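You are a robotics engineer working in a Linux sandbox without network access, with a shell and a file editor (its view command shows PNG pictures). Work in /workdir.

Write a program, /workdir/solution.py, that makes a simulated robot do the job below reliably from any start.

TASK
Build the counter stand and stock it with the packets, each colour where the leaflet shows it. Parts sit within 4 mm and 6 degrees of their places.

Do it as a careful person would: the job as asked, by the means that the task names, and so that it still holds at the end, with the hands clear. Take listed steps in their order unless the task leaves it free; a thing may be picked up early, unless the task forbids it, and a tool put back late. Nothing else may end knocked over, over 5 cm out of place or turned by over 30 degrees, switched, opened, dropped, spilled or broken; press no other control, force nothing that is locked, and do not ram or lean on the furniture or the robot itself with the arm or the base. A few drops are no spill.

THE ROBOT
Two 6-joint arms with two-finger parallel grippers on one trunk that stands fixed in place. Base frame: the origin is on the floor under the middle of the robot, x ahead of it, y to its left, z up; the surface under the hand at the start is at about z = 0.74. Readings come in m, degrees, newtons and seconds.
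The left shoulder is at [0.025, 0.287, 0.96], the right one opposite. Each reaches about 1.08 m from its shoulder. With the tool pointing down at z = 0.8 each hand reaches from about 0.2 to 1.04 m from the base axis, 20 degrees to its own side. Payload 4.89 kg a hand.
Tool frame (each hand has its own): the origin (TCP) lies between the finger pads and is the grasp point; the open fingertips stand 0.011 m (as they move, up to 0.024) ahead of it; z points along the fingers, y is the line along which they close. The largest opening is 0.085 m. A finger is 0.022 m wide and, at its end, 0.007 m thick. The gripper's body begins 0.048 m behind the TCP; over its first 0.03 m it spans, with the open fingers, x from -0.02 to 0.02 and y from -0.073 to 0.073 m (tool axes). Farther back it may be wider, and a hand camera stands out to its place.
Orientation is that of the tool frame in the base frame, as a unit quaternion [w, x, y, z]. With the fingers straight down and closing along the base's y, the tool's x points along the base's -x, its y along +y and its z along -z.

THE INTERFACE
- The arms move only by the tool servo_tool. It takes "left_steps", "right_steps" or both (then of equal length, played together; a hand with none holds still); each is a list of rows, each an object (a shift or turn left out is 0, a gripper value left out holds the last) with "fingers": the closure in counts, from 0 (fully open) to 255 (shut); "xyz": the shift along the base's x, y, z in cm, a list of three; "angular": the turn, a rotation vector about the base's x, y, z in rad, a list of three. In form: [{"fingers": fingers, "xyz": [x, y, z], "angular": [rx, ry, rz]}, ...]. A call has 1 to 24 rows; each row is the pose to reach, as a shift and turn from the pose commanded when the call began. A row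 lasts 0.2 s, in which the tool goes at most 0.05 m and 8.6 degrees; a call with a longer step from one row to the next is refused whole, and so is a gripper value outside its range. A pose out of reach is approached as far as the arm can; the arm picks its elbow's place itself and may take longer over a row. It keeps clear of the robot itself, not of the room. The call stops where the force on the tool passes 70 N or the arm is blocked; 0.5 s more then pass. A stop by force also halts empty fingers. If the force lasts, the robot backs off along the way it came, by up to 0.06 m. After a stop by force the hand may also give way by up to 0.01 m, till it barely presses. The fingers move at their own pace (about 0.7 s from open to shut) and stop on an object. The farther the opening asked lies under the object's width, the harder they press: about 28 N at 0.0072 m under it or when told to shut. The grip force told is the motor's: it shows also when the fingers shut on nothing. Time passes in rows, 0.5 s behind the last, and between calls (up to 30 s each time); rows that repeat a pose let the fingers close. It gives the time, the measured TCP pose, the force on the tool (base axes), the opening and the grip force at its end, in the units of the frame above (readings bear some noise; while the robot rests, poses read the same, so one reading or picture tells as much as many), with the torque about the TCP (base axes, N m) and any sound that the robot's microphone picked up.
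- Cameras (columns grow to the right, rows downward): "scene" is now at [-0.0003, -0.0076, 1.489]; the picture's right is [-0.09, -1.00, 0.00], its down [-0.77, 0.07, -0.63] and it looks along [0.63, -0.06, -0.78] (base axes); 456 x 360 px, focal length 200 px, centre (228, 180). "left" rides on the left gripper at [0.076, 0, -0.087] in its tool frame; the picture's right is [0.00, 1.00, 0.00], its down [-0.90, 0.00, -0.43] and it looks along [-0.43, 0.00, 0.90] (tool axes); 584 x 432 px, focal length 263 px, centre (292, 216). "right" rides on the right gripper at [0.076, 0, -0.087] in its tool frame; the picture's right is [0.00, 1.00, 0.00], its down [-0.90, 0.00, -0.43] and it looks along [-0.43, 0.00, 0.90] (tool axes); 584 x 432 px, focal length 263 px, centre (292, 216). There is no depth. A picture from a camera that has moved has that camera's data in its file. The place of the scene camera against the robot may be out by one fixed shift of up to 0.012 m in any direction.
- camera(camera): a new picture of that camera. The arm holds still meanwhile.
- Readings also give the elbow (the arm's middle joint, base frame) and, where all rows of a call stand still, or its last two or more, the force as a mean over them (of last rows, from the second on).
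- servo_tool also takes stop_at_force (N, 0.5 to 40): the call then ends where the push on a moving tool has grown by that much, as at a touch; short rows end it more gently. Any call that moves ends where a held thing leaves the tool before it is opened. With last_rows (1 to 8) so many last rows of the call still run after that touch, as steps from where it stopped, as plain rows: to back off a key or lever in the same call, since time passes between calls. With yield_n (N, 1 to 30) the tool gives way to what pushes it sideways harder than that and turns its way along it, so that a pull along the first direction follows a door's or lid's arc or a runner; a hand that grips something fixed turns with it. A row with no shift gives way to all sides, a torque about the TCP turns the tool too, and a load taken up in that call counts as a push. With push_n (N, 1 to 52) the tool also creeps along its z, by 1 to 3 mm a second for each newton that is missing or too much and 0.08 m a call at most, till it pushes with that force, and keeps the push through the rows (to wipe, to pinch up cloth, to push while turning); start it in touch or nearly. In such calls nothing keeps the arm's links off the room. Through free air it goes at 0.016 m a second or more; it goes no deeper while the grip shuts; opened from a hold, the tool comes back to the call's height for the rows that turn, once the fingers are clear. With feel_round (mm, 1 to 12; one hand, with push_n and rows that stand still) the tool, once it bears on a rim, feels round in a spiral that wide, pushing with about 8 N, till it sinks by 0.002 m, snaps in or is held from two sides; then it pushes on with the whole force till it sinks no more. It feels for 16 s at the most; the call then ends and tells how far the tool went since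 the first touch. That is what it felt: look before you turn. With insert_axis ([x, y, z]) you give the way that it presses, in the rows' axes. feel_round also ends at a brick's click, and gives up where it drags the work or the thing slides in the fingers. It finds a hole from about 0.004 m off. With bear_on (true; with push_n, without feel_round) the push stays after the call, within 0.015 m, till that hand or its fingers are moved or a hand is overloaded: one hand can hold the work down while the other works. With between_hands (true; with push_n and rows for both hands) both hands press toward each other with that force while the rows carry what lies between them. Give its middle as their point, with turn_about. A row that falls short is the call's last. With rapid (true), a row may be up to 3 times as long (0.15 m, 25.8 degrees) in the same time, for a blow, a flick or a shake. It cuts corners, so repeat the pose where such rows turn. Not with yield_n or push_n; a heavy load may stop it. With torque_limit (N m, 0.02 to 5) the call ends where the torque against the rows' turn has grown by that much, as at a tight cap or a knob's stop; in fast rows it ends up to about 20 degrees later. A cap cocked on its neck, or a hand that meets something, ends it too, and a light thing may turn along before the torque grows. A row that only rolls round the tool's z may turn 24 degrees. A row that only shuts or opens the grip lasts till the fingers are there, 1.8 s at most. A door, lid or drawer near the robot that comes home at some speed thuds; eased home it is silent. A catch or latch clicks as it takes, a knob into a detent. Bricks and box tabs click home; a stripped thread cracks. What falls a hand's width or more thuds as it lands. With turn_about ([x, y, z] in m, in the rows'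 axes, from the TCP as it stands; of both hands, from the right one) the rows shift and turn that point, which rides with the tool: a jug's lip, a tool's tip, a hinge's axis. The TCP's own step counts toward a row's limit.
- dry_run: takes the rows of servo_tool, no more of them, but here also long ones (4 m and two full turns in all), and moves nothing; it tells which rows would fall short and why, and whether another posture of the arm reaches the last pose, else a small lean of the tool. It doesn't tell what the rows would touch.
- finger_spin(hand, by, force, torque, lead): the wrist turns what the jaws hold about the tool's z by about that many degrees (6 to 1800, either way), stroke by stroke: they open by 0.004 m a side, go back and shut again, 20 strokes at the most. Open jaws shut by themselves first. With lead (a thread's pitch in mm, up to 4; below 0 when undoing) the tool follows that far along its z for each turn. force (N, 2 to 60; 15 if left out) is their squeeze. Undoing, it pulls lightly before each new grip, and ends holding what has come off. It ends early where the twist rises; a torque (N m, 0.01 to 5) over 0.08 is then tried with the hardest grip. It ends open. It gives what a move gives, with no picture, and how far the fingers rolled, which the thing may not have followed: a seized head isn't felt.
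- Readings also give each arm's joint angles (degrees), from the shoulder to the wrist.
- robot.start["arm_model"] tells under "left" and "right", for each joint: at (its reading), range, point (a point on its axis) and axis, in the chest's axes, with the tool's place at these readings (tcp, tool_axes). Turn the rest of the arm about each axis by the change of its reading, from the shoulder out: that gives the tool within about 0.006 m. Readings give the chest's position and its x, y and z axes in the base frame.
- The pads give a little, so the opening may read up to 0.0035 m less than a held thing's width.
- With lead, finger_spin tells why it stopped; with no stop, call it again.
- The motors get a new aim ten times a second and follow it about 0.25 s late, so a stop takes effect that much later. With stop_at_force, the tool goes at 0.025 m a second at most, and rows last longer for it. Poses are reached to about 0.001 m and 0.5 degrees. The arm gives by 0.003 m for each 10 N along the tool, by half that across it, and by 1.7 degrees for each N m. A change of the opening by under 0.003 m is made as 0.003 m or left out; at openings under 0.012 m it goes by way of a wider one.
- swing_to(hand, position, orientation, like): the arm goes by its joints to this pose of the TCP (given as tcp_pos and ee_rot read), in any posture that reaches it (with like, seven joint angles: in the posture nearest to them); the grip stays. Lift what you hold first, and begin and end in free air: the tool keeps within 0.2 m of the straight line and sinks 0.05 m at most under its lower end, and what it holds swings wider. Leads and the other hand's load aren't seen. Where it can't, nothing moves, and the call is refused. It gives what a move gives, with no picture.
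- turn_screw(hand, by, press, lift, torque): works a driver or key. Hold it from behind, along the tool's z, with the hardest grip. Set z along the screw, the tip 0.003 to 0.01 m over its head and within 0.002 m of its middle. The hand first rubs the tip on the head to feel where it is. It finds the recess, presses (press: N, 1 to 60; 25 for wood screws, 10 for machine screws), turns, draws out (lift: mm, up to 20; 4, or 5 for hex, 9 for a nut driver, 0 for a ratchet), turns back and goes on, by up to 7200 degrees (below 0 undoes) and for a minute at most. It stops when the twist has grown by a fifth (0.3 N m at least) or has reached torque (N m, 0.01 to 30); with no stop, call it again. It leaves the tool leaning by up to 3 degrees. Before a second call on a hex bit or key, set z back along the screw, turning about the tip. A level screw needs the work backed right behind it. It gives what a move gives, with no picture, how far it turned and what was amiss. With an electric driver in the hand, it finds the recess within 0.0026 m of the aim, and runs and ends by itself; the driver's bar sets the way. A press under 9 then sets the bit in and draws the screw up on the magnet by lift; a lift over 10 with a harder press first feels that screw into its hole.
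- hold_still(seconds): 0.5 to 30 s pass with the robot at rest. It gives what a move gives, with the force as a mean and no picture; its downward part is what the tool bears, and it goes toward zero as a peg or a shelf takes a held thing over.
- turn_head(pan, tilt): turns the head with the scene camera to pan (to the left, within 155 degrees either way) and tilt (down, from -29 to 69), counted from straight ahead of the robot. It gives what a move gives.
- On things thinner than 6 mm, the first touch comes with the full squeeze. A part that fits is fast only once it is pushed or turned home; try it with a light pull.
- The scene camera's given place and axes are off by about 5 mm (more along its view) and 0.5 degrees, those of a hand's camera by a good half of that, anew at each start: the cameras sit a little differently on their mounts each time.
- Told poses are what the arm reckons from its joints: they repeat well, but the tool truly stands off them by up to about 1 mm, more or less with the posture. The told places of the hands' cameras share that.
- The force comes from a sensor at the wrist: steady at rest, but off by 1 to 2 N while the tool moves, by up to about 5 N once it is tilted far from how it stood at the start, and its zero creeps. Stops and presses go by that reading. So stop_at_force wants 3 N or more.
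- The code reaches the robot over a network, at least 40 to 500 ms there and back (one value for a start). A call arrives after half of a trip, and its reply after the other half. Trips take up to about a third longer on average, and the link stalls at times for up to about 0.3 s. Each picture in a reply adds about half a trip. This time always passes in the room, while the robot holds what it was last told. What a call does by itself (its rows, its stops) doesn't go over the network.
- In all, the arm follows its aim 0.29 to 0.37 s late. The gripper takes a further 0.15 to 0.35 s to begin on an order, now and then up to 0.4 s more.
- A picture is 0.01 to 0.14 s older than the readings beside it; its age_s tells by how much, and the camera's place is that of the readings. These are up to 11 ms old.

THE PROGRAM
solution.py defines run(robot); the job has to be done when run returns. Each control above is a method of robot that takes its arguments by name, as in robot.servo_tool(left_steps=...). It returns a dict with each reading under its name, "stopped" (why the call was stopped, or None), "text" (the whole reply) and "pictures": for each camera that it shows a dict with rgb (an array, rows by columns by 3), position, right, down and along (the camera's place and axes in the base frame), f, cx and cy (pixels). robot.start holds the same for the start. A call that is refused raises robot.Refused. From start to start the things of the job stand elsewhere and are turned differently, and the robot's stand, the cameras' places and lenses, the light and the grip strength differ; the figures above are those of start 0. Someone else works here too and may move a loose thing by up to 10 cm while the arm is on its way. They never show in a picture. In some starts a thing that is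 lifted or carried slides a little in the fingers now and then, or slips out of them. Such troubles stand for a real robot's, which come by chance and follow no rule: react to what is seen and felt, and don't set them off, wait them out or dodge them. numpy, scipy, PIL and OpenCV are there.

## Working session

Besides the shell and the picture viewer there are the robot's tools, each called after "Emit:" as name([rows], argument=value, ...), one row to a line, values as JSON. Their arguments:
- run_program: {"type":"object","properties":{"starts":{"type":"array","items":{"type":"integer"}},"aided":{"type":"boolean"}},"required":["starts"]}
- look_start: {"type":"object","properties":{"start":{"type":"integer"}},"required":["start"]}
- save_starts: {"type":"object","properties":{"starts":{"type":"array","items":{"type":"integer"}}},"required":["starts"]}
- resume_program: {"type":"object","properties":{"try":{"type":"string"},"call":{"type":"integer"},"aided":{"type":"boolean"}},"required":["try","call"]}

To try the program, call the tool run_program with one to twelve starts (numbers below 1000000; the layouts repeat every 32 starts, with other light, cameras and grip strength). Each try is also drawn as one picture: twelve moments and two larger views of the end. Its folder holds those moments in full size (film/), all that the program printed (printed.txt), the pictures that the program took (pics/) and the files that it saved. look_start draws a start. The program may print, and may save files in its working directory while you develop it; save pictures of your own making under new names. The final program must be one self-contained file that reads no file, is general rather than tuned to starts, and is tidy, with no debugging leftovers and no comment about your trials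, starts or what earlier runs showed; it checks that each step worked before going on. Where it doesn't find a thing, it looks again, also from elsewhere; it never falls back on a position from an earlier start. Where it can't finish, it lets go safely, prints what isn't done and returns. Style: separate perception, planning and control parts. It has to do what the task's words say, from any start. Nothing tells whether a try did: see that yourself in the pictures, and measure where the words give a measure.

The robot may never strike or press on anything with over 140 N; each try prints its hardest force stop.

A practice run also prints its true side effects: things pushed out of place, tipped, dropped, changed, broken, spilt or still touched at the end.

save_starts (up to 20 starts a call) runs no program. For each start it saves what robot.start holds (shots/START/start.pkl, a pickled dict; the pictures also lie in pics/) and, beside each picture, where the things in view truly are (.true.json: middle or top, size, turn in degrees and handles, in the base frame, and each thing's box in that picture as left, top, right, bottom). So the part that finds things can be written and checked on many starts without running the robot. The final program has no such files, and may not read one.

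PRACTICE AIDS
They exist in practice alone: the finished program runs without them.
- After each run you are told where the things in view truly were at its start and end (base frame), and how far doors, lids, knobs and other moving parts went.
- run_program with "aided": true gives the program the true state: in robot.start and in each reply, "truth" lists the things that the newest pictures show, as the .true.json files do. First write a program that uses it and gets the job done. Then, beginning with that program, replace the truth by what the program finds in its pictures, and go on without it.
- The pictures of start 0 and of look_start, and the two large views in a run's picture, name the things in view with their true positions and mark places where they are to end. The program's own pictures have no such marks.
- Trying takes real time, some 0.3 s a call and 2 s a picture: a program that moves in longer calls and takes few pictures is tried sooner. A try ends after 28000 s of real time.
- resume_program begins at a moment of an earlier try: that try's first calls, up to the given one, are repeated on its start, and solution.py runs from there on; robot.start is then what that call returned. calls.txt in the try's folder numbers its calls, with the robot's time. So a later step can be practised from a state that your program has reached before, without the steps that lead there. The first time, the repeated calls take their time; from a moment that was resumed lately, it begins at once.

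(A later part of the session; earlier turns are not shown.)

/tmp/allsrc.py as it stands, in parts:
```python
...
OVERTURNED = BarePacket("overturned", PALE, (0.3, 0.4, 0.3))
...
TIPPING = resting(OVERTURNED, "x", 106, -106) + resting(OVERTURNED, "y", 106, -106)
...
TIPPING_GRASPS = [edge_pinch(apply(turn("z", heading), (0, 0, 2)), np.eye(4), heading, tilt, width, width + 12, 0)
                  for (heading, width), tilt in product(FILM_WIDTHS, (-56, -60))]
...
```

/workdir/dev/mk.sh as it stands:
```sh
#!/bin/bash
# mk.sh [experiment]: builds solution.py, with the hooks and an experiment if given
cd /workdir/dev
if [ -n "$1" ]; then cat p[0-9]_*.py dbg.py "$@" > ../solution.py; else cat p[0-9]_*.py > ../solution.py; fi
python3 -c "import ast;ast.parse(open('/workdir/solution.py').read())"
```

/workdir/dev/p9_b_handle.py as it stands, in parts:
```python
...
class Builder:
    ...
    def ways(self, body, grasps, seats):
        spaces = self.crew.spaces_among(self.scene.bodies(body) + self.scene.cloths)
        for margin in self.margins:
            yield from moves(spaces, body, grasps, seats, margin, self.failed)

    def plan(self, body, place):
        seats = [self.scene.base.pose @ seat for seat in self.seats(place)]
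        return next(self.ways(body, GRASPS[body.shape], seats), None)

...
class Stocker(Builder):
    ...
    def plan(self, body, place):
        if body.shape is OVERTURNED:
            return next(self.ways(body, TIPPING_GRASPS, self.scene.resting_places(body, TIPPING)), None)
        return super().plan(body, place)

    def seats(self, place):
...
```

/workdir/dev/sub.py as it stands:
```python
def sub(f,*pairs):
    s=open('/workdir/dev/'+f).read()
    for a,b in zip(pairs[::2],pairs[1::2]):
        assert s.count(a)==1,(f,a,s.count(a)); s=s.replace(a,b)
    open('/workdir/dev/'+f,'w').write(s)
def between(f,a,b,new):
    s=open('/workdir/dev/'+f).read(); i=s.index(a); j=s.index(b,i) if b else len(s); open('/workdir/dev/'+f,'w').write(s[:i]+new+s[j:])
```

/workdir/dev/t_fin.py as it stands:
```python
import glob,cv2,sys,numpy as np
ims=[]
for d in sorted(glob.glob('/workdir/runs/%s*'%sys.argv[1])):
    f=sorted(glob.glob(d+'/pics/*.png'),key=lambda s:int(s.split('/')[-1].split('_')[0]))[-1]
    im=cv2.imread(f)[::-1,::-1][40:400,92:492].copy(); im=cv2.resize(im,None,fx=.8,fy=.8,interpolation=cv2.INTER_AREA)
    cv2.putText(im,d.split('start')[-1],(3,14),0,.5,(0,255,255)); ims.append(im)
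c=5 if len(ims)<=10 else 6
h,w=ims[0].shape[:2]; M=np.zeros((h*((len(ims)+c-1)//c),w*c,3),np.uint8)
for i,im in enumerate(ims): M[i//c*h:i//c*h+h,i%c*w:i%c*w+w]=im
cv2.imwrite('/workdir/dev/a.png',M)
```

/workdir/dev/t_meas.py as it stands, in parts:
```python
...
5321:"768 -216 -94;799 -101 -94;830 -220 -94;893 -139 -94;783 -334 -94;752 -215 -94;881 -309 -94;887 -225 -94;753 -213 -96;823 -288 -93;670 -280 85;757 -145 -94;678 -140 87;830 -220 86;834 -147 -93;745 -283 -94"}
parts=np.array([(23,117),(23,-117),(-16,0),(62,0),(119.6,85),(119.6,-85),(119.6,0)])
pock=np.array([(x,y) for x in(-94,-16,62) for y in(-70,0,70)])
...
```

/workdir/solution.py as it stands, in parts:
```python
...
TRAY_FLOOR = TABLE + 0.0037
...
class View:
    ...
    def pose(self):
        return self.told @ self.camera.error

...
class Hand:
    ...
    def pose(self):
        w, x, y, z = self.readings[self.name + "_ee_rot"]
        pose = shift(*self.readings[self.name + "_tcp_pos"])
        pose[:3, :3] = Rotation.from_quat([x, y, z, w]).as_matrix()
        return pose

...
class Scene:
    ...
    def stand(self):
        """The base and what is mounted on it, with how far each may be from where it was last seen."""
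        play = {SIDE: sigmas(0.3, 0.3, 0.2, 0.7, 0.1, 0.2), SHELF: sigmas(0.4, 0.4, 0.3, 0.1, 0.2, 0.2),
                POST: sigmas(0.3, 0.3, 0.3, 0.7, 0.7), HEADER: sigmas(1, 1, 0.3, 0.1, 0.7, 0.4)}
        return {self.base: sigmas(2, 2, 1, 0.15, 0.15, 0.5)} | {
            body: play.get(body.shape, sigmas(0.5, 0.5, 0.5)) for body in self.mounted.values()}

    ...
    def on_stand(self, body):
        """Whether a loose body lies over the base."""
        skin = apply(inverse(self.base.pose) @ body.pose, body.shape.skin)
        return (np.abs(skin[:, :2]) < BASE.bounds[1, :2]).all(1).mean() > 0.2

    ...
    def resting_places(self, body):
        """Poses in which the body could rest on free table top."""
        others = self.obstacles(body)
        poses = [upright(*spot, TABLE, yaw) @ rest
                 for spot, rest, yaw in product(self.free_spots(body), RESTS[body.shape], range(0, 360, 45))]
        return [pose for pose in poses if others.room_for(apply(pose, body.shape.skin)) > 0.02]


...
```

View /workdir/runs/047_start5440/film.png

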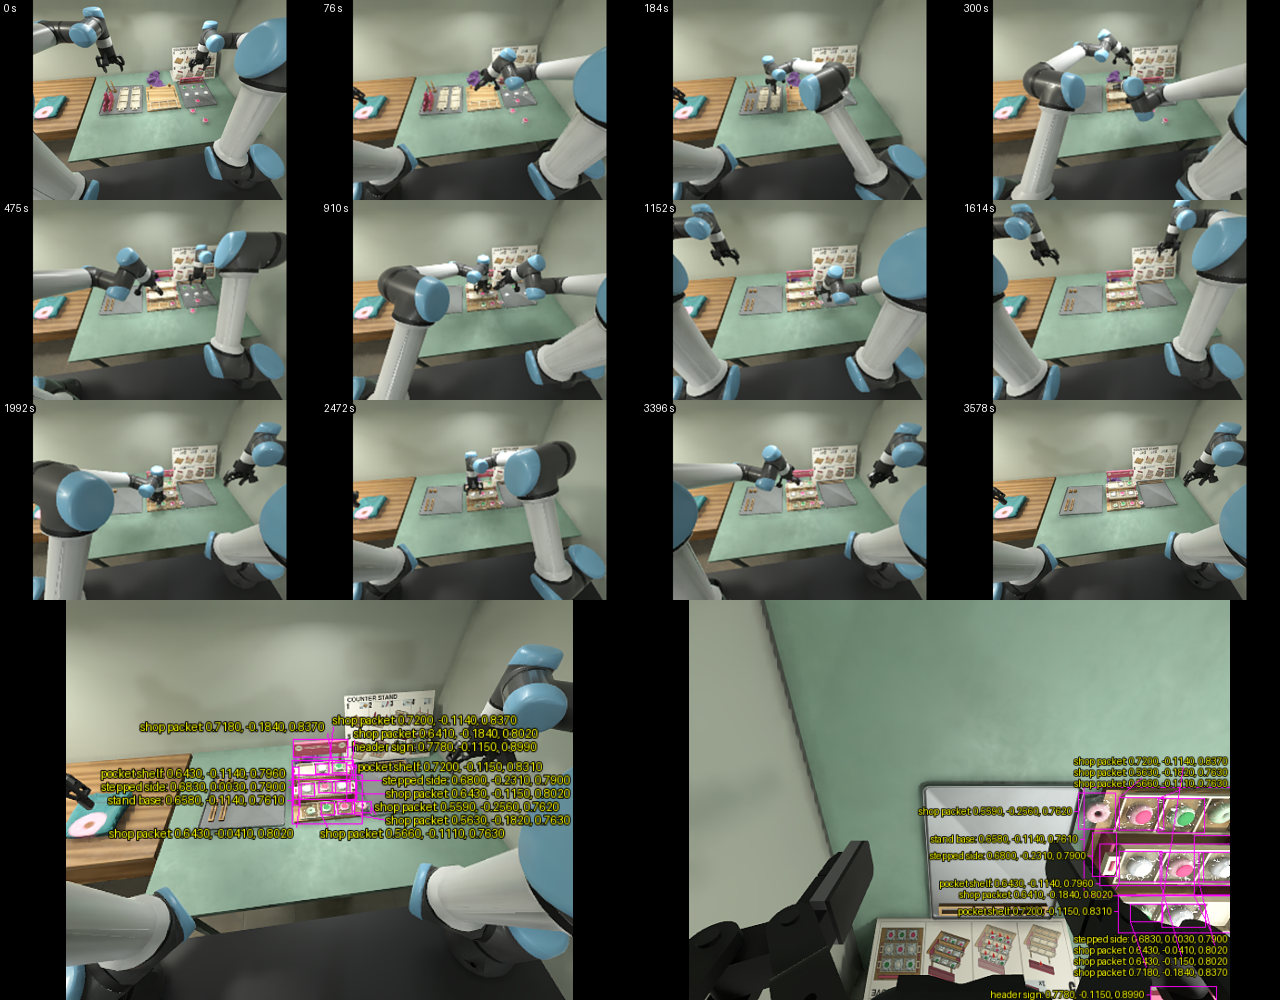

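```bash
cd /workdir/dev; for r in ../runs/047*; do echo $r vetoes $(grep -B1 "find overturned packet \[[0-9]*, [0-9]*\] \['" $r/log.txt | grep -c "find \(green\|white\|pink\) packet \[[0-9]*, [0-9]*\] \['") of $(grep -c "find overturned packet \[[0-9]*, [0-9]*\]" $r/log.txt); done
grep "DROP\|REVEAL\|PRINT\|wide.*overturned packet  (.*lean 0.0\|TAKE \|RELAY\|DRAG\|SET_DOWN\|LEAVE" ../runs/047_start5461/log.txt | awk '$1>950 && $1<1500' | sed 's/by \[.*\]//' | cut -c1-130 | head -20
cat > ed.py <<'E'
exec(open('/workdir/dev/sub.py').read())
sub('p9_b_handle.py','''        if body.shape is OVERTURNED:
            return next(self.ways(body, TIPPING_GRASPS, self.scene.resting_places(body, TIPPING)), None)
        return super().plan(body, place)
''','''        """An overturned packet is taken with slanted fingers, which need it to lie off the stand."""
        if body.shape is not OVERTURNED:
            return super().plan(body, place)
        if body.pose[2, 3] > TRAY_FLOOR + 0.004 and self.scene.on_stand(body):
            return None
        return next(self.ways(body, TIPPING_GRASPS, self.scene.resting_places(body, TIPPING)), None)
''')
sub('p9_b_handle.py','if body.pose[2, 3] > TRAY_FLOOR + 0.004 and self.scene.on_stand(body):','if self.scene.on_stand(body):')
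E
python3 ed.py; ./mk.sh; diff bak30/solution_clean.py ../solution.py | grep '^>' | cut -c3-; python3 -m pyflakes ../solution.py 2>&1 | head; awk 'length>120' ../solution.py | head -3
```

```text
../runs/047_start5440 vetoes 0 of 91
../runs/047_start5443 vetoes 0 of 32
../runs/047_start5446 vetoes 0 of 56
../runs/047_start5449 vetoes 0 of 32
../runs/047_start5452 vetoes 0 of 32
../runs/047_start5455 vetoes 0 of 31
../runs/047_start5458 vetoes 0 of 94
../runs/047_start5461 vetoes 8 of 65
 961.0 #467 TAKE 
 972.6 #476 DROP white packet
 978.8 #476 PRINT white packet at the back centre: the white packet slipped out of the right hand
1344.1 #647 REVEAL white packet
1367.2 #659    wide [256, 257] 0.3s overturned packet  (712.5 -311.4 745.2 yaw 0.0 lean 0.0)  seen 104 m 0.79
1367.2 #659 RELAY overturned packet white packet at the back centre
1367.2 #659 DRAG 
1392.0 #670    wide [259, 260] 0.0s overturned packet  (731.5 -313.2 743.3 yaw 3.0 lean 0.0)  seen 104 m 0.85
1392.0 #670 TAKE 
1405.7 #676 SET_DOWN 
1466.9 #706 TAKE 
PALE = Tint((-0.35, 0.4), (-0.25, 0.25), darkest=70, bleached=222)
    def outline(self, eye):
        return hubs + 0.0082 * outward, np.cross(sight, outward), outward

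    def edges(self, eye, up):
        return [np.concatenate(column) for column in zip(super().edges(eye, up), self.outline(eye))]
class BarePacket(PalePacket):
    """A packet of any colour that lies on its sticker, so that only the biscuit shows."""

    def edges(self, eye, up):
        return self.outline(eye)


OVERTURNED = BarePacket("overturned", PALE, (0.3, 0.4, 0.3))
ANY_PACKET = (*PACKETS, OVERTURNED)
RESTS = {shape: resting(shape, "x", 0) for shape in (SHELF, *ANY_PACKET)} | {
TIPPING = resting(OVERTURNED, "x", 106, -106) + resting(OVERTURNED, "y", 106, -106)
    if body.holder is not None and body.shape not in ANY_PACKET:
    slide = np.where(closing, 0.6, (5, 5, 1) if body.shape in (POST, *ANY_PACKET) else 5)
    return sigmas(*slide, *np.where(closing, 5, 0.6) * (body.shape not in ANY_PACKET))
    return sigmas(*np.where(vertical, 0.1, 2), *np.where(vertical, 1, 0.2) * (body.shape not in ANY_PACKET))
STICKER_HEIGHT, HOLE_HEIGHT, FILM_HEIGHT = 0.017, 0.0125, 0.0085
def sticker_likeness(shape, flat):
    """At each cell of a flattened picture, how much it looks like the shape's sticker, from 0 to 1."""
    mix = flat @ shape.mix
    beside = np.sort([band_mean(mix, 7.5, 11, quarter) for quarter in range(4)], axis=0)[2:].mean(0)
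    contrast = np.maximum(band_mean(mix, 0, 5.5) - beside, 0)
    return contrast / np.hypot(contrast, 25) * band_mean(shape.tint(flat), 0, 5.5) ** 2


def ring_likeness(shape, flat):
    """At each cell of a flattened picture, how much it looks like a pale ring round a dark hole, from 0 to 1."""
    mix = flat @ shape.mix
    ring = np.min([band_mean(mix, 4, 7.5, quarter) for quarter in range(4)], axis=0)
    contrast = np.maximum(ring - band_mean(mix, 0, 1.5), 0)
    return contrast / np.hypot(contrast, 40) * band_mean(shape.tint(flat), 4, 7.5) ** 2


def packet_likeness(shape, views, masks, floor, cells):
    """For a level grid, how much the views show the packet lying there, from 0 to 1."""
    likeness, height = (ring_likeness, HOLE_HEIGHT) if shape is OVERTURNED else (sticker_likeness, STICKER_HEIGHT)
        flat, shown = view.flattened(view.image, moved(floor, z=height), cells, CELL, mask)
        total, count = total + whole * likeness(shape, flat), count + whole
    Each is left with its likeness as the share that matched.
    likeness = np.array([packet_likeness(shape, views, masks, shift(*corner, floor), cells) for floor in floors])
    found, known = [], [other for other in known if other.shape in ANY_PACKET]
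    """Fits a packet as lying level, unless its sticker clearly shows a tilt as on a rim."""
    leans = body.shape is not OVERTURNED and (5 if tilted.matched > 0.9 else 10) < lean_of(tilted.pose) < 35
    if leans and tilted.matched > max(body.matched + 0.05, 0.62):
FILM_WIDTHS = ((0, 58), (180, 58), (90, 60), (-90, 60))
                 for (heading, width), tilt, x, z, room in product(FILM_WIDTHS, (0, 12, 25, -12), (0, 9, -9),
                                                                   (3.5, 5.5), (12, 6))]
GRASPS |= dict.fromkeys(ANY_PACKET, PACKET_GRASPS)
TIPPING_GRASPS = [edge_pinch(apply(turn("z", heading), (0, 0, 2)), np.eye(4), heading, tilt, width, width + 12, 0)
                  for (heading, width), tilt in product(FILM_WIDTHS, (-56, -60))]
    costs[:, 1:] += 40 * (body.shape not in ANY_PACKET and lean_of(body.pose) < 10)
        self.disturbed = False
    def resting_places(self, body, rests):
        """Poses in which the body could stand on free table top, in one of these ways."""
                 for spot, rest, yaw in product(self.free_spots(body), rests, range(0, 360, 45))]
        body.lost = not (self.examine_packet(body) if body.shape in ANY_PACKET else self.examine_part(body))
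        if not found or body.shape in PACKETS and find_packets(OVERTURNED, views, floors, around(found[0].centre, MM)):
    def recheck_packets(self):
        """Measures anew how the loose packets lie."""
        known = [body for body in self.scene.loose if body.shape in PACKETS and not body.lost]
        for body in [body for body in known if not self.examine(body)]:
            self.seek(body)

    def trace(self, body):
        """Measures how the body lies, after a search if need be; tells whether it was found."""
        return not body.lost and self.examine(body) or self.seek(body)

        if shape in ANY_PACKET:
        self.scene.disturbed = True
        """Measures how the body lies, and looks for it if it isn't there."""
        for _ in range(3):
            if self.survey.trace(body):
                return
            if not self.reveal(body):
                break
        raise Setback(f"the {body.shape.name} was not found")

    def reveal(self, body):
        """A post that shows nowhere may have rolled under a shelf. Tells whether a new search has a chance."""
        return body.shape is POST and self.uncover()
        rests = self.scene.resting_places(body, RESTS[body.shape])
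        self.misjudged, self.bare = Counter(), Body(OVERTURNED, shift(), lost=True)

    def fetch(self, place):
        """After a setback, the packets may no longer lie where they were seen."""
        if self.scene.disturbed:
            self.scene.disturbed = False
            self.survey.recheck_packets()
        super().fetch(place)

    def reveal(self, body):
        """A packet that shows nowhere may lie on its sticker; it is stood on an edge, so that it tips over."""
        bare = self.bare
        bare.pose = body.pose if bare.lost else bare.pose
        for _ in range(5):
            if body.shape not in PACKETS or not self.survey.trace(bare):
                break
            with suppress(Misjudged):
                if move := self.plan(bare, None):
                    self.take(move)
                    self.set_down(move.seat)
                    body.pose, bare.lost = shift(*bare.centre[:2], TABLE), True
                    return True
                self.relay(bare, self.next_place())
        return False

    def plan(self, body, place):
        """An overturned packet is taken with slanted fingers, which need it to lie off the stand."""
        if body.shape is not OVERTURNED:
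            return super().plan(body, place)
        if self.scene.on_stand(body):
            return None
        return next(self.ways(body, TIPPING_GRASPS, self.scene.resting_places(body, TIPPING)), None)
python3.13: No module named pyflakes
```

```bash
cd /workdir; mkdir -p dev/bak31; cp dev/p[0-9]_*.py dev/bak31/; cp solution.py dev/bak31/solution_clean.py; md5sum solution.py; grep -c "dropped on purpose\|development hooks\|open(" solution.py
```

```text
ac8ad0308969c9f78e66db784adb62c3  solution.py
0
```

Emit:
run_program(starts=[5505,5506])

```text
start 5505: the program ran to its end; ended at 1536 s after 706 calls; force stops 0; side effects: none; picture: runs/048_start5505/film.png
truly, at the start (base frame, m): stand base middle [0.663, -0.065, 0.761], turned -88.0 degrees; stepped side middle [0.613, 0.382, 0.791], turned -89.0 degrees; pocket shelf middle [0.674, 0.258, 0.751], turned 1.0 degrees; sign post middle [0.763, 0.383, 0.81], turned -89.0 degrees; stepped side middle [0.614, 0.342, 0.791], turned -89.0 degrees; pocket shelf middle [0.675, 0.155, 0.751], turned 1.0 degrees; sign post middle [0.764, 0.343, 0.81], turned -89.0 degrees; header sign middle [0.805, -0.365, 0.774], turned -90.0 degrees; shop packet middle [0.486, -0.47, 0.749], turned -180.0 degrees; shop packet middle [0.729, -0.28, 0.753], turned -90.0 degrees; shop packet middle [0.565, -0.365, 0.753], turned -85.0 degrees; shop packet middle [0.647, -0.45, 0.753], turned -95.0 degrees; shop packet middle [0.481, -0.379, 0.75], turned 25.0 degrees; shop packet middle [0.647, -0.365, 0.753], turned -85.0 degrees; shop packet middle [0.729, -0.45, 0.753], turned -95.0 degrees; shop packet middle [0.647, -0.28, 0.753], turned -90.0 degrees
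truly, at the end (base frame, m): stand base middle [0.663, -0.065, 0.761], turned -88.0 degrees; stepped side middle [0.683, 0.053, 0.79], turned -88.0 degrees; pocket shelf middle [0.726, -0.063, 0.831], turned -88.0 degrees; sign post middle [0.78, 0.023, 0.82], turned -88.0 degrees; stepped side middle [0.69, -0.181, 0.79], turned -88.0 degrees; pocket shelf middle [0.648, -0.065, 0.796], turned -88.0 degrees; sign post middle [0.785, -0.146, 0.82], turned -89.0 degrees; header sign middle [0.782, -0.061, 0.899], turned -88.0 degrees; shop packet middle [0.571, -0.139, 0.763], turned 92.0 degrees; shop packet middle [0.726, -0.131, 0.837], turned -89.0 degrees; shop packet middle [0.646, -0.063, 0.802], turned -89.0 degrees; shop packet middle [0.645, 0.003, 0.802], turned -90.0 degrees; shop packet middle [0.567, 0.002, 0.763], turned 92.0 degrees; shop packet middle [0.725, -0.061, 0.837], turned -89.0 degrees; shop packet middle [0.723, 0.008, 0.837], turned -91.0 degrees; shop packet middle [0.649, -0.134, 0.802], turned -89.0 degrees
pink packet at the front left: the pink packet slipped out of the right hand
The stand is built and stocked.

start 5506: the program ran to its end; ended at 931 s after 502 calls; force stops 0; side effects: none; picture: runs/048_start5506/film.png
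truly, at the start (base frame, m): stand base middle [0.717, -0.114, 0.761], turned -95.0 degrees; stepped side middle [0.671, 0.34, 0.791], turned -92.0 degrees; pocket shelf middle [0.727, 0.214, 0.751], turned -2.0 degrees; sign post middle [0.821, 0.335, 0.81], turned -92.0 degrees; stepped side middle [0.669, 0.3, 0.791], turned -92.0 degrees; pocket shelf middle [0.723, 0.112, 0.751], turned -2.0 degrees; sign post middle [0.819, 0.295, 0.81], turned -92.0 degrees; header sign middle [0.855, -0.415, 0.774], turned -90.0 degrees; shop packet middle [0.469, -0.331, 0.749], turned 105.0 degrees; shop packet middle [0.779, -0.329, 0.753], turned -90.0 degrees; shop packet middle [0.611, -0.327, 0.753], turned -28.0 degrees; shop packet middle [0.697, -0.499, 0.753], turned -95.0 degrees; shop packet middle [0.489, -0.517, 0.749], turned -32.0 degrees; shop packet middle [0.697, -0.414, 0.753], turned -85.0 degrees; shop packet middle [0.697, -0.329, 0.753], turned -90.0 degrees; shop packet middle [0.779, -0.414, 0.753], turned -85.0 degrees
truly, at the end (base frame, m): stand base middle [0.717, -0.114, 0.761], turned -95.0 degrees; stepped side middle [0.75, 0.0, 0.79], turned -95.0 degrees; pocket shelf middle [0.778, -0.12, 0.831], turned -95.0 degrees; sign post middle [0.843, -0.04, 0.82], turned -95.0 degrees; stepped side middle [0.73, -0.233, 0.79], turned -95.0 degrees; pocket shelf middle [0.701, -0.113, 0.796], turned -95.0 degrees; sign post middle [0.829, -0.209, 0.82], turned -155.0 degrees; header sign middle [0.836, -0.124, 0.899], turned -95.0 degrees; shop packet middle [0.617, -0.175, 0.763], turned 87.0 degrees; shop packet middle [0.771, -0.188, 0.837], turned -96.0 degrees; shop packet middle [0.629, -0.035, 0.763], turned -92.0 degrees; shop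 packet middle [0.706, -0.041, 0.802], turned -95.0 degrees; shop packet middle [0.699, -0.111, 0.802], turned -96.0 degrees; shop packet middle [0.778, -0.118, 0.837], turned -92.0 degrees; shop packet middle [0.783, -0.051, 0.837], turned -95.0 degrees; shop packet middle [0.694, -0.181, 0.802], turned -94.0 degrees
The stand is built and stocked.
```

```bash
cd /workdir; ls -ld --time-style=full-iso runs/048* | awk '{print $7,$9}' | cut -c1-8,19-; awk 'NR>1 && $2-p>14 {print $1,p,$2-p} {p=$2}' runs/048_start5505/calls.txt | tr '\n' ';'; cd dev; python3 t_fin.py 048
```

```text
14:07:33 runs/048_start5505
13:56:35 runs/048_start5506
25 49.4 18.7;458 952.5 26;504 1068.8 25;
```

View /workdir/runs/048_start5505/film.png

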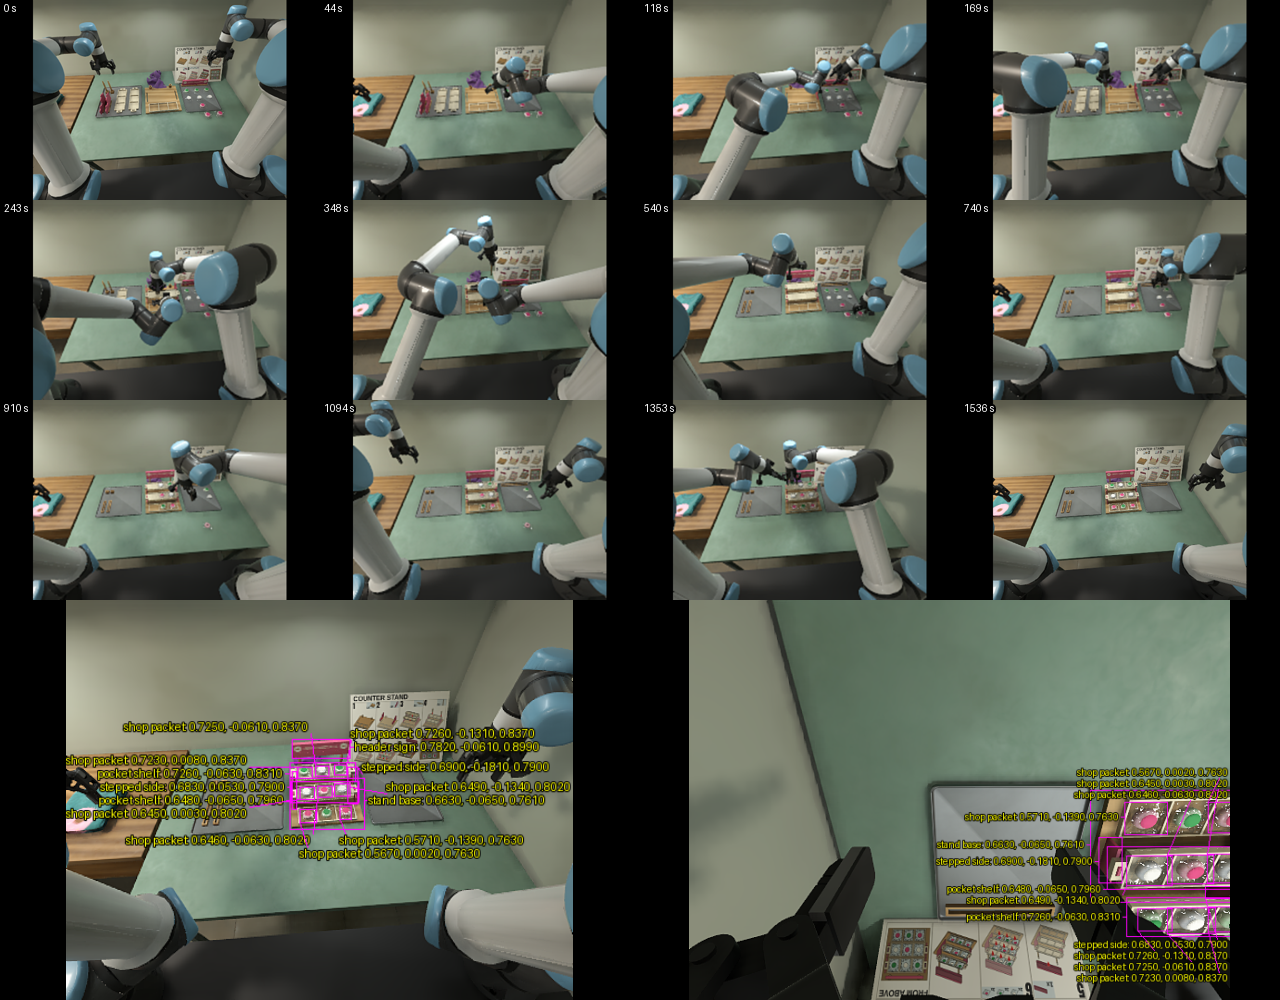

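Emit:
run_program(starts=[5508,5511,5514,5519,5523,5527,5531,5534])

```text
start 5508: the program ran to its end; ended at 941 s after 513 calls; force stops 0; side effects: none; picture: runs/049_start5508/film.png
truly, at the start (base frame, m): stand base middle [0.615, -0.066, 0.761], turned -88.0 degrees; stepped side middle [0.572, 0.387, 0.791], turned -93.0 degrees; pocket shelf middle [0.627, 0.261, 0.751], turned -3.0 degrees; sign post middle [0.722, 0.381, 0.81], turned -93.0 degrees; stepped side middle [0.57, 0.347, 0.791], turned -93.0 degrees; pocket shelf middle [0.622, 0.158, 0.751], turned -3.0 degrees; sign post middle [0.72, 0.341, 0.81], turned -93.0 degrees; header sign middle [0.755, -0.365, 0.774], turned -90.0 degrees; shop packet middle [0.515, -0.45, 0.753], turned -95.0 degrees; shop packet middle [0.679, -0.28, 0.753], turned -90.0 degrees; shop packet middle [0.405, -0.286, 0.749], turned -21.0 degrees; shop packet middle [0.597, -0.45, 0.753], turned -95.0 degrees; shop packet middle [0.499, -0.351, 0.753], turned 58.0 degrees; shop packet middle [0.597, -0.365, 0.753], turned -85.0 degrees; shop packet middle [0.679, -0.45, 0.753], turned -95.0 degrees; shop packet middle [0.597, -0.28, 0.753], turned -90.0 degrees
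truly, at the end (base frame, m): stand base middle [0.616, -0.066, 0.761], turned -88.0 degrees; stepped side middle [0.634, 0.052, 0.79], turned -88.0 degrees; pocket shelf middle [0.678, -0.063, 0.831], turned -88.0 degrees; sign post middle [0.732, 0.025, 0.82], turned -87.0 degrees; stepped side middle [0.644, -0.182, 0.79], turned -88.0 degrees; pocket shelf middle [0.6, -0.067, 0.796], turned -88.0 degrees; sign post middle [0.739, -0.145, 0.82], turned -87.0 degrees; header sign middle [0.735, -0.061, 0.899], turned -88.0 degrees; shop packet middle [0.524, -0.139, 0.763], turned -88.0 degrees; shop packet middle [0.679, -0.131, 0.837], turned -89.0 degrees; shop packet middle [0.519, 0.001, 0.763], turned -88.0 degrees; shop packet middle [0.596, 0.005, 0.802], turned -88.0 degrees; shop packet middle [0.6, -0.067, 0.802], turned 92.0 degrees; shop packet middle [0.678, -0.062, 0.837], turned -88.0 degrees; shop packet middle [0.674, 0.008, 0.837], turned -88.0 degrees; shop packet middle [0.601, -0.135, 0.802], turned -90.0 degrees
The stand is built and stocked.

start 5511: the program ran to its end; ended at 1151 s after 562 calls; force stops 0; side effects: none; picture: runs/049_start5511/film.png
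truly, at the start (base frame, m): stand base middle [0.655, -0.065, 0.761], turned -90.0 degrees; stepped side middle [0.622, 0.393, 0.791], turned -91.0 degrees; pocket shelf middle [0.68, 0.268, 0.751], turned -1.0 degrees; sign post middle [0.772, 0.391, 0.81], turned -91.0 degrees; stepped side middle [0.621, 0.353, 0.791], turned -91.0 degrees; pocket shelf middle [0.678, 0.165, 0.751], turned -1.0 degrees; sign post middle [0.771, 0.351, 0.81], turned -91.0 degrees; header sign middle [0.805, -0.365, 0.774], turned -90.0 degrees; shop packet middle [0.424, -0.396, 0.749], turned -81.0 degrees; shop packet middle [0.729, -0.28, 0.753], turned -90.0 degrees; shop packet middle [0.431, -0.311, 0.749], turned -9.0 degrees; shop packet middle [0.647, -0.45, 0.753], turned -95.0 degrees; shop packet middle [0.555, -0.276, 0.753], turned -16.0 degrees; shop packet middle [0.647, -0.365, 0.753], turned -85.0 degrees; shop packet middle [0.729, -0.45, 0.753], turned -95.0 degrees; shop packet middle [0.647, -0.28, 0.753], turned -90.0 degrees
truly, at the end (base frame, m): stand base middle [0.655, -0.065, 0.761], turned -90.0 degrees; stepped side middle [0.678, 0.051, 0.79], turned -90.0 degrees; pocket shelf middle [0.717, -0.067, 0.831], turned -91.0 degrees; sign post middle [0.775, 0.019, 0.82], turned -90.0 degrees; stepped side middle [0.677, -0.183, 0.79], turned -90.0 degrees; pocket shelf middle [0.638, -0.065, 0.796], turned -91.0 degrees; sign post middle [0.775, -0.151, 0.82], turned -90.0 degrees; header sign middle [0.774, -0.066, 0.899], turned -90.0 degrees; shop packet middle [0.56, -0.135, 0.763], turned -90.0 degrees; shop packet middle [0.716, -0.135, 0.837], turned -90.0 degrees; shop packet middle [0.638, -0.064, 0.802], turned -90.0 degrees;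 shop packet middle [0.717, -0.065, 0.837], turned -89.0 degrees; shop packet middle [0.561, 0.005, 0.763], turned -90.0 degrees; shop packet middle [0.638, -0.134, 0.802], turned -90.0 degrees; shop packet middle [0.716, 0.006, 0.837], turned -90.0 degrees; shop packet middle [0.64, 0.005, 0.802], turned -90.0 degrees
The stand is built and stocked.

start 5514: the program ran to its end; ended at 1015 s after 507 calls; force stops 0; side effects: none; picture: runs/049_start5514/film.png
truly, at the start (base frame, m): stand base middle [0.605, -0.065, 0.761], turned -90.0 degrees; stepped side middle [0.588, 0.391, 0.791], turned -90.0 degrees; pocket shelf middle [0.649, 0.268, 0.751], turned 0.0 degrees; sign post middle [0.738, 0.392, 0.81], turned -90.0 degrees; stepped side middle [0.589, 0.351, 0.791], turned -90.0 degrees; pocket shelf middle [0.649, 0.165, 0.751], turned 0.0 degrees; sign post middle [0.739, 0.352, 0.81], turned -90.0 degrees; header sign middle [0.755, -0.365, 0.774], turned -90.0 degrees; shop packet middle [0.414, -0.424, 0.749], turned -34.0 degrees; shop packet middle [0.677, -0.266, 0.753], turned 176.0 degrees; shop packet middle [0.515, -0.365, 0.753], turned -85.0 degrees; shop packet middle [0.597, -0.449, 0.753], turned -95.0 degrees; shop packet middle [0.403, -0.313, 0.749], turned 119.0 degrees; shop packet middle [0.597, -0.364, 0.753], turned -85.0 degrees; shop packet middle [0.679, -0.449, 0.753], turned -95.0 degrees; shop packet middle [0.597, -0.279, 0.753], turned -90.0 degrees
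truly, at the end (base frame, m): stand base middle [0.605, -0.065, 0.761], turned -90.0 degrees; stepped side middle [0.629, 0.052, 0.79], turned -90.0 degrees; pocket shelf middle [0.668, -0.066, 0.831], turned -90.0 degrees; sign post middle [0.725, 0.02, 0.82], turned -91.0 degrees; stepped side middle [0.629, -0.182, 0.79], turned -90.0 degrees; pocket shelf middle [0.59, -0.065, 0.796], turned -90.0 degrees; sign post middle [0.725, -0.15, 0.82], turned -90.0 degrees; header sign middle [0.725, -0.065, 0.899], turned -90.0 degrees; shop packet middle [0.51, -0.133, 0.763], turned -89.0 degrees; shop packet middle [0.667, 0.003, 0.837], turned 90.0 degrees; shop packet middle [0.589, -0.063, 0.802], turned -92.0 degrees; shop packet middle [0.666, -0.067, 0.837], turned -91.0 degrees; shop packet middle [0.512, 0.003, 0.763], turned 90.0 degrees; shop packet middle [0.589, -0.134, 0.802], turned -90.0 degrees; shop packet middle [0.51, -0.065, 0.763], turned -89.0 degrees; shop packet middle [0.589, 0.006, 0.802], turned -90.0 degrees
The stand is built and stocked.

start 5519: the program ran to its end; ended at 1426 s after 679 calls; force stops 0; side effects: none; picture: runs/049_start5519/film.png
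truly, at the start (base frame, m): stand base middle [0.663, -0.027, 0.761], turned -90.0 degrees; stepped side middle [0.618, 0.423, 0.791], turned -89.0 degrees; pocket shelf middle [0.679, 0.3, 0.751], turned 1.0 degrees; stepped side middle [0.618, 0.383, 0.791], turned -89.0 degrees; pocket shelf middle [0.68, 0.197, 0.751], turned 1.0 degrees; sign post middle [0.768, 0.385, 0.81], turned -89.0 degrees; header sign middle [0.805, -0.315, 0.774], turned -90.0 degrees; shop packet middle [0.479, -0.445, 0.751], turned -40.0 degrees; shop packet middle [0.715, -0.22, 0.753], turned 1.0 degrees; shop packet middle [0.382, -0.316, 0.749], turned 132.0 degrees; shop packet middle [0.647, -0.4, 0.753], turned -95.0 degrees; shop packet middle [0.468, -0.22, 0.749], turned -4.0 degrees; shop packet middle [0.647, -0.315, 0.753], turned -85.0 degrees; shop packet middle [0.729, -0.4, 0.753], turned -95.0 degrees; shop packet middle [0.621, -0.229, 0.753], turned -1.0 degrees; shop packet middle [0.729, -0.315, 0.753], turned -85.0 degrees
truly, at the end (base frame, m): stand base middle [0.663, -0.027, 0.761], turned -90.0 degrees; stepped side middle [0.686, 0.09, 0.79], turned -90.0 degrees; pocket shelf middle [0.725, -0.026, 0.831], turned -90.0 degrees; sign post middle [0.783, 0.059, 0.82], turned -89.0 degrees; stepped side middle [0.688, -0.144, 0.79], turned -90.0 degrees; pocket shelf middle [0.648, -0.027, 0.796], turned -89.0 degrees; sign post middle [0.784, -0.111, 0.82], turned -91.0 degrees; header sign middle [0.783, -0.026, 0.899], turned -90.0 degrees; shop packet middle [0.648, -0.028, 0.802], turned -88.0 degrees; shop packet middle [0.725, 0.043, 0.837], turned -89.0 degrees; shop packet middle [0.57, -0.098, 0.763], turned 91.0 degrees; shop packet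 middle [0.646, 0.043, 0.802], turned -89.0 degrees; shop packet middle [0.569, 0.044, 0.763], turned -92.0 degrees; shop packet middle [0.725, -0.025, 0.837], turned -89.0 degrees; shop packet middle [0.569, -0.026, 0.763], turned -89.0 degrees; shop packet middle [0.648, -0.096, 0.802], turned -89.0 degrees
lower shelf: the shelf slipped out of the left hand
left side: the shelf slipped out of the left hand
The stand is built and stocked.

start 5523: the program ran to its end; ended at 976 s after 515 calls; force stops 0; side effects: none; picture: runs/049_start5523/film.png
truly, at the start (base frame, m): stand base middle [0.667, -0.068, 0.761], turned -92.0 degrees; stepped side middle [0.605, 0.384, 0.791], turned -88.0 degrees; pocket shelf middle [0.67, 0.262, 0.751], turned 2.0 degrees; sign post middle [0.755, 0.39, 0.81], turned -88.0 degrees; stepped side middle [0.607, 0.344, 0.791], turned -88.0 degrees; pocket shelf middle [0.674, 0.159, 0.751], turned 2.0 degrees; sign post middle [0.757, 0.35, 0.81], turned -88.0 degrees; header sign middle [0.805, -0.365, 0.774], turned -90.0 degrees; shop packet middle [0.565, -0.449, 0.753], turned -95.0 degrees; shop packet middle [0.729, -0.279, 0.753], turned -90.0 degrees; shop packet middle [0.422, -0.356, 0.749], turned -111.0 degrees; shop packet middle [0.647, -0.449, 0.753], turned -95.0 degrees; shop packet middle [0.565, -0.279, 0.753], turned -90.0 degrees; shop packet middle [0.647, -0.364, 0.753], turned -85.0 degrees; shop packet middle [0.729, -0.449, 0.753], turned -95.0 degrees; shop packet middle [0.647, -0.279, 0.753], turned -90.0 degrees
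truly, at the end (base frame, m): stand base middle [0.667, -0.068, 0.761], turned -92.0 degrees; stepped side middle [0.695, 0.047, 0.79], turned -92.0 degrees; pocket shelf middle [0.73, -0.071, 0.831], turned -92.0 degrees; sign post middle [0.79, 0.012, 0.82], turned -92.0 degrees; stepped side middle [0.685, -0.186, 0.79], turned -92.0 degrees; pocket shelf middle [0.652, -0.068, 0.796], turned -92.0 degrees; sign post middle [0.783, -0.158, 0.82], turned -92.0 degrees; header sign middle [0.786, -0.073, 0.899], turned -92.0 degrees; shop packet middle [0.65, -0.068, 0.802], turned -92.0 degrees; shop packet middle [0.726, -0.138, 0.837], turned -92.0 degrees; shop packet middle [0.57, -0.134, 0.763], turned -92.0 degrees; shop packet middle [0.649, -0.137, 0.802], turned -92.0 degrees; shop packet middle [0.576, 0.006, 0.763], turned -93.0 degrees; shop packet middle [0.729, -0.069, 0.837], turned -92.0 degrees; shop packet middle [0.731, 0.001, 0.837], turned -92.0 degrees; shop packet middle [0.654, 0.003, 0.802], turned -92.0 degrees
The stand is built and stocked.

start 5527: the program ran to its end; ended at 932 s after 507 calls; force stops 0; side effects: none; picture: runs/049_start5527/film.png
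truly, at the start (base frame, m): stand base middle [0.61, -0.229, 0.761], turned -91.0 degrees; stepped side middle [0.557, 0.233, 0.791], turned -86.0 degrees; pocket shelf middle [0.625, 0.113, 0.751], turned 4.0 degrees; sign post middle [0.707, 0.243, 0.81], turned -86.0 degrees; stepped side middle [0.56, 0.193, 0.791], turned -86.0 degrees; pocket shelf middle [0.632, 0.01, 0.751], turned 4.0 degrees; sign post middle [0.71, 0.203, 0.81], turned -86.0 degrees; header sign middle [0.755, -0.515, 0.774], turned -90.0 degrees; shop packet middle [0.407, -0.664, 0.749], turned -82.0 degrees; shop packet middle [0.679, -0.429, 0.753], turned -90.0 degrees; shop packet middle [0.378, -0.432, 0.749], turned -13.0 degrees; shop packet middle [0.597, -0.599, 0.753], turned -95.0 degrees; shop packet middle [0.515, -0.429, 0.753], turned -90.0 degrees; shop packet middle [0.597, -0.514, 0.753], turned -85.0 degrees; shop packet middle [0.679, -0.599, 0.753], turned -95.0 degrees; shop packet middle [0.597, -0.429, 0.753], turned -90.0 degrees
truly, at the end (base frame, m): stand base middle [0.61, -0.229, 0.761], turned -91.0 degrees; stepped side middle [0.635, -0.113, 0.79], turned -91.0 degrees; pocket shelf middle [0.673, -0.229, 0.831], turned -91.0 degrees; sign post middle [0.731, -0.145, 0.82], turned -90.0 degrees; stepped side middle [0.633, -0.346, 0.79], turned -90.0 degrees; pocket shelf middle [0.595, -0.229, 0.796], turned -91.0 degrees; sign post middle [0.729, -0.315, 0.82], turned -91.0 degrees; header sign middle [0.729, -0.23, 0.899], turned -91.0 degrees; shop packet middle [0.516, -0.297, 0.763], turned -91.0 degrees; shop packet middle [0.671, -0.299, 0.837], turned -90.0 degrees; shop packet middle [0.595, -0.231, 0.802], turned 90.0 degrees;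 shop packet middle [0.594, -0.157, 0.802], turned -90.0 degrees; shop packet middle [0.517, -0.156, 0.763], turned -91.0 degrees; shop packet middle [0.593, -0.299, 0.802], turned -91.0 degrees; shop packet middle [0.673, -0.158, 0.837], turned -92.0 degrees; shop packet middle [0.674, -0.23, 0.837], turned -91.0 degrees
The stand is built and stocked.

start 5531: the program ran to its end; ended at 985 s after 543 calls; force stops 0; side effects: none; picture: runs/049_start5531/film.png
truly, at the start (base frame, m): stand base middle [0.655, -0.115, 0.761], turned -90.0 degrees; stepped side middle [0.616, 0.338, 0.791], turned -90.0 degrees; pocket shelf middle [0.675, 0.213, 0.751], turned 0.0 degrees; sign post middle [0.766, 0.337, 0.81], turned -90.0 degrees; stepped side middle [0.615, 0.298, 0.791], turned -90.0 degrees; pocket shelf middle [0.674, 0.11, 0.751], turned 0.0 degrees; sign post middle [0.765, 0.297, 0.81], turned -90.0 degrees; header sign middle [0.805, -0.415, 0.774], turned -90.0 degrees; shop packet middle [0.46, -0.323, 0.749], turned -136.0 degrees; shop packet middle [0.729, -0.329, 0.753], turned -90.0 degrees; shop packet middle [0.565, -0.414, 0.753], turned -85.0 degrees; shop packet middle [0.647, -0.499, 0.753], turned -95.0 degrees; shop packet middle [0.565, -0.329, 0.753], turned -90.0 degrees; shop packet middle [0.647, -0.414, 0.753], turned -85.0 degrees; shop packet middle [0.749, -0.506, 0.753], turned -79.0 degrees; shop packet middle [0.647, -0.329, 0.753], turned -90.0 degrees
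truly, at the end (base frame, m): stand base middle [0.655, -0.115, 0.761], turned -90.0 degrees; stepped side middle [0.678, 0.002, 0.79], turned -90.0 degrees; pocket shelf middle [0.718, -0.115, 0.831], turned -90.0 degrees; sign post middle [0.775, -0.03, 0.82], turned -90.0 degrees; stepped side middle [0.679, -0.232, 0.79], turned -90.0 degrees; pocket shelf middle [0.639, -0.115, 0.796], turned -90.0 degrees; sign post middle [0.775, -0.199, 0.82], turned -89.0 degrees; header sign middle [0.775, -0.114, 0.899], turned -90.0 degrees; shop packet middle [0.56, -0.044, 0.763], turned -91.0 degrees; shop packet middle [0.717, -0.184, 0.837], turned -90.0 degrees; shop packet middle [0.561, -0.184, 0.763], turned -90.0 degrees; shop packet middle [0.639, -0.047, 0.802], turned -91.0 degrees; shop packet middle [0.639, -0.114, 0.802], turned -89.0 degrees; shop packet middle [0.716, -0.114, 0.837], turned -91.0 degrees; shop packet middle [0.716, -0.042, 0.837], turned -90.0 degrees; shop packet middle [0.64, -0.183, 0.802], turned -89.0 degrees
The stand is built and stocked.

start 5534: the program ran to its end; ended at 1191 s after 638 calls; force stops 0; side effects: none; picture: runs/049_start5534/film.png
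truly, at the start (base frame, m): stand base middle [0.705, -0.165, 0.761], turned -90.0 degrees; stepped side middle [0.66, 0.287, 0.791], turned -90.0 degrees; pocket shelf middle [0.72, 0.163, 0.751], turned 0.0 degrees; sign post middle [0.81, 0.287, 0.81], turned -90.0 degrees; stepped side middle [0.66, 0.247, 0.791], turned -90.0 degrees; pocket shelf middle [0.72, 0.06, 0.751], turned 0.0 degrees; sign post middle [0.81, 0.247, 0.81], turned -90.0 degrees; header sign middle [0.855, -0.465, 0.774], turned -90.0 degrees; shop packet middle [0.615, -0.549, 0.753], turned -95.0 degrees; shop packet middle [0.779, -0.379, 0.753], turned -90.0 degrees; shop packet middle [0.532, -0.379, 0.749], turned -10.0 degrees; shop packet middle [0.697, -0.549, 0.753], turned -95.0 degrees; shop packet middle [0.493, -0.565, 0.749], turned 167.0 degrees; shop packet middle [0.697, -0.464, 0.753], turned -85.0 degrees; shop packet middle [0.779, -0.549, 0.753], turned -95.0 degrees; shop packet middle [0.671, -0.363, 0.753], turned -24.0 degrees
truly, at the end (base frame, m): stand base middle [0.705, -0.165, 0.761], turned -90.0 degrees; stepped side middle [0.728, -0.048, 0.79], turned -90.0 degrees; pocket shelf middle [0.767, -0.165, 0.831], turned -90.0 degrees; sign post middle [0.825, -0.08, 0.82], turned -93.0 degrees; stepped side middle [0.728, -0.282, 0.79], turned -90.0 degrees; pocket shelf middle [0.688, -0.165, 0.796], turned 90.0 degrees; sign post middle [0.825, -0.25, 0.82], turned -91.0 degrees; header sign middle [0.825, -0.165, 0.899], turned -90.0 degrees; shop packet middle [0.688, -0.164, 0.802], turned -91.0 degrees; shop packet middle [0.768, -0.232, 0.837], turned -91.0 degrees; shop packet middle [0.61, -0.094, 0.763], turned -90.0 degrees; shop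 packet middle [0.688, -0.233, 0.802], turned -89.0 degrees; shop packet middle [0.61, -0.233, 0.763], turned -91.0 degrees; shop packet middle [0.767, -0.163, 0.837], turned -91.0 degrees; shop packet middle [0.767, -0.096, 0.837], turned -92.0 degrees; shop packet middle [0.689, -0.093, 0.802], turned -88.0 degrees
lower shelf: the shelf slipped out of the right hand
header: it did not go home
The stand is built and stocked.
```

```bash
cd /workdir/dev; python3 - <<'E'
s=open('t_meas.py').read()
i=s.index('D={'); j=s.index('parts=np')
D='''D={
5505:"663 -65 -88;683 53 -88;726 -63 -88;780 23 -88;690 -181 -88;648 -65 -88;785 -146 -89;782 -61 -88;571 -139 92;726 -131 -89;646 -63 -89;645 3 -90;567 2 92;725 -61 -89;723 8 -91;649 -134 -89",
5506:"717 -114 -95;750 0 -95;778 -120 -95;843 -40 -95;730 -233 -95;701 -113 -95;829 -209 -155;836 -124 -95;617 -175 87;771 -188 -96;629 -35 -92;706 -41 -95;699 -111 -96;778 -118 -92;783 -51 -95;694 -181 -94",
5508:"616 -66 -88;634 52 -88;678 -63 -88;732 25 -87;644 -182 -88;600 -67 -88;739 -145 -87;735 -61 -88;524 -139 -88;679 -131 -89;519 1 -88;596 5 -88;600 -67 92;678 -62 -88;674 8 -88;601 -135 -90",
5511:"655 -65 -90;678 51 -90;717 -67 -91;775 19 -90;677 -183 -90;638 -65 -91;775 -151 -90;774 -66 -90;560 -135 -90;716 -135 -90;638 -64 -90;717 -65 -89;561 5 -90;638 -134 -90;716 6 -90;640 5 -90",
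5514:"605 -65 -90;629 52 -90;668 -66 -90;725 20 -91;629 -182 -90;590 -65 -90;725 -150 -90;725 -65 -90;510 -133 -89;667 3 90;589 -63 -92;666 -67 -91;512 3 90;589 -134 -90;510 -65 -89;589 6 -90",
5519:"663 -27 -90;686 90 -90;725 -26 -90;783 59 -89;688 -144 -90;648 -27 -89;784 -111 -91;783 -26 -90;648 -28 -88;725 43 -89;570 -98 91;646 43 -89;569 44 -92;725 -25 -89;569 -26 -89;648 -96 -89",
5523:"667 -68 -92;695 47 -92;730 -71 -92;790 12 -92;685 -186 -92;652 -68 -92;783 -158 -92;786 -73 -92;650 -68 -92;726 -138 -92;570 -134 -92;649 -137 -92;576 6 -93;729 -69 -92;731 1 -92;654 3 -92",
5527:"610 -229 -91;635 -113 -91;673 -229 -91;731 -145 -90;633 -346 -90;595 -229 -91;729 -315 -91;729 -230 -91;516 -297 -91;671 -299 -90;595 -231 90;594 -157 -90;517 -156 -91;593 -299 -91;673 -158 -92;674 -230 -91",
5531:"655 -115 -90;678 2 -90;718 -115 -90;775 -30 -90;679 -232 -90;639 -115 -90;775 -199 -89;775 -114 -90;560 -44 -91;717 -184 -90;561 -184 -90;639 -47 -91;639 -114 -89;716 -114 -91;716 -42 -90;640 -183 -89",
5534:"705 -165 -90;728 -48 -90;767 -165 -90;825 -80 -93;728 -282 -90;688 -165 90;825 -250 -91;825 -165 -90;688 -164 -91;768 -232 -91;610 -94 -90;688 -233 -89;610 -233 -91;767 -163 -91;767 -96 -92;689 -93 -88"}
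'''
exec(s[:i]+D+s[j:])
E
python3 t_fin.py '04[89]'; md5sum ../solution.py ../runs/049_start5534/solution.py; cat ../runs/04[89]*/printed.txt | sort | uniq -c
```

```text
5505 parts 1.2 mm 0 deg | posts spin 1 | packets 2.8 mm, 3 deg (mod 90), 3 (mod 180)
5506 parts 1.0 mm 0 deg | posts spin 60 | packets 2.6 mm, 3 deg (mod 90), 3 (mod 180)
5508 parts 2.0 mm 0 deg | posts spin 1 | packets 3.1 mm, 2 deg (mod 90), 2 (mod 180)
5511 parts 2.0 mm 1 deg | posts spin 0 | packets 1.4 mm, 1 deg (mod 90), 1 (mod 180)
5514 parts 1.4 mm 0 deg | posts spin 1 | packets 2.2 mm, 2 deg (mod 90), 2 (mod 180)
5519 parts 2.0 mm 1 deg | posts spin 1 | packets 2.0 mm, 2 deg (mod 90), 2 (mod 180)
5523 parts 1.5 mm 0 deg | posts spin 0 | packets 2.2 mm, 1 deg (mod 90), 1 (mod 180)
5527 parts 2.1 mm 1 deg | posts spin 1 | packets 2.5 mm, 1 deg (mod 90), 1 (mod 180)
5531 parts 1.1 mm 0 deg | posts spin 1 | packets 3.2 mm, 1 deg (mod 90), 1 (mod 180)
5534 parts 1.0 mm 0 deg | posts spin 3 | packets 3.2 mm, 2 deg (mod 90), 2 (mod 180)
ac8ad0308969c9f78e66db784adb62c3  ../solution.py
ac8ad0308969c9f78e66db784adb62c3  ../runs/049_start5534/solution.py
     10 The stand is built and stocked.
      1 header: it did not go home
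      1 left side: the shelf slipped out of the left hand
      1 lower shelf: the shelf slipped out of the left hand
      1 lower shelf: the shelf slipped out of the right hand
      1 pink packet at the front left: the pink packet slipped out of the right hand
```

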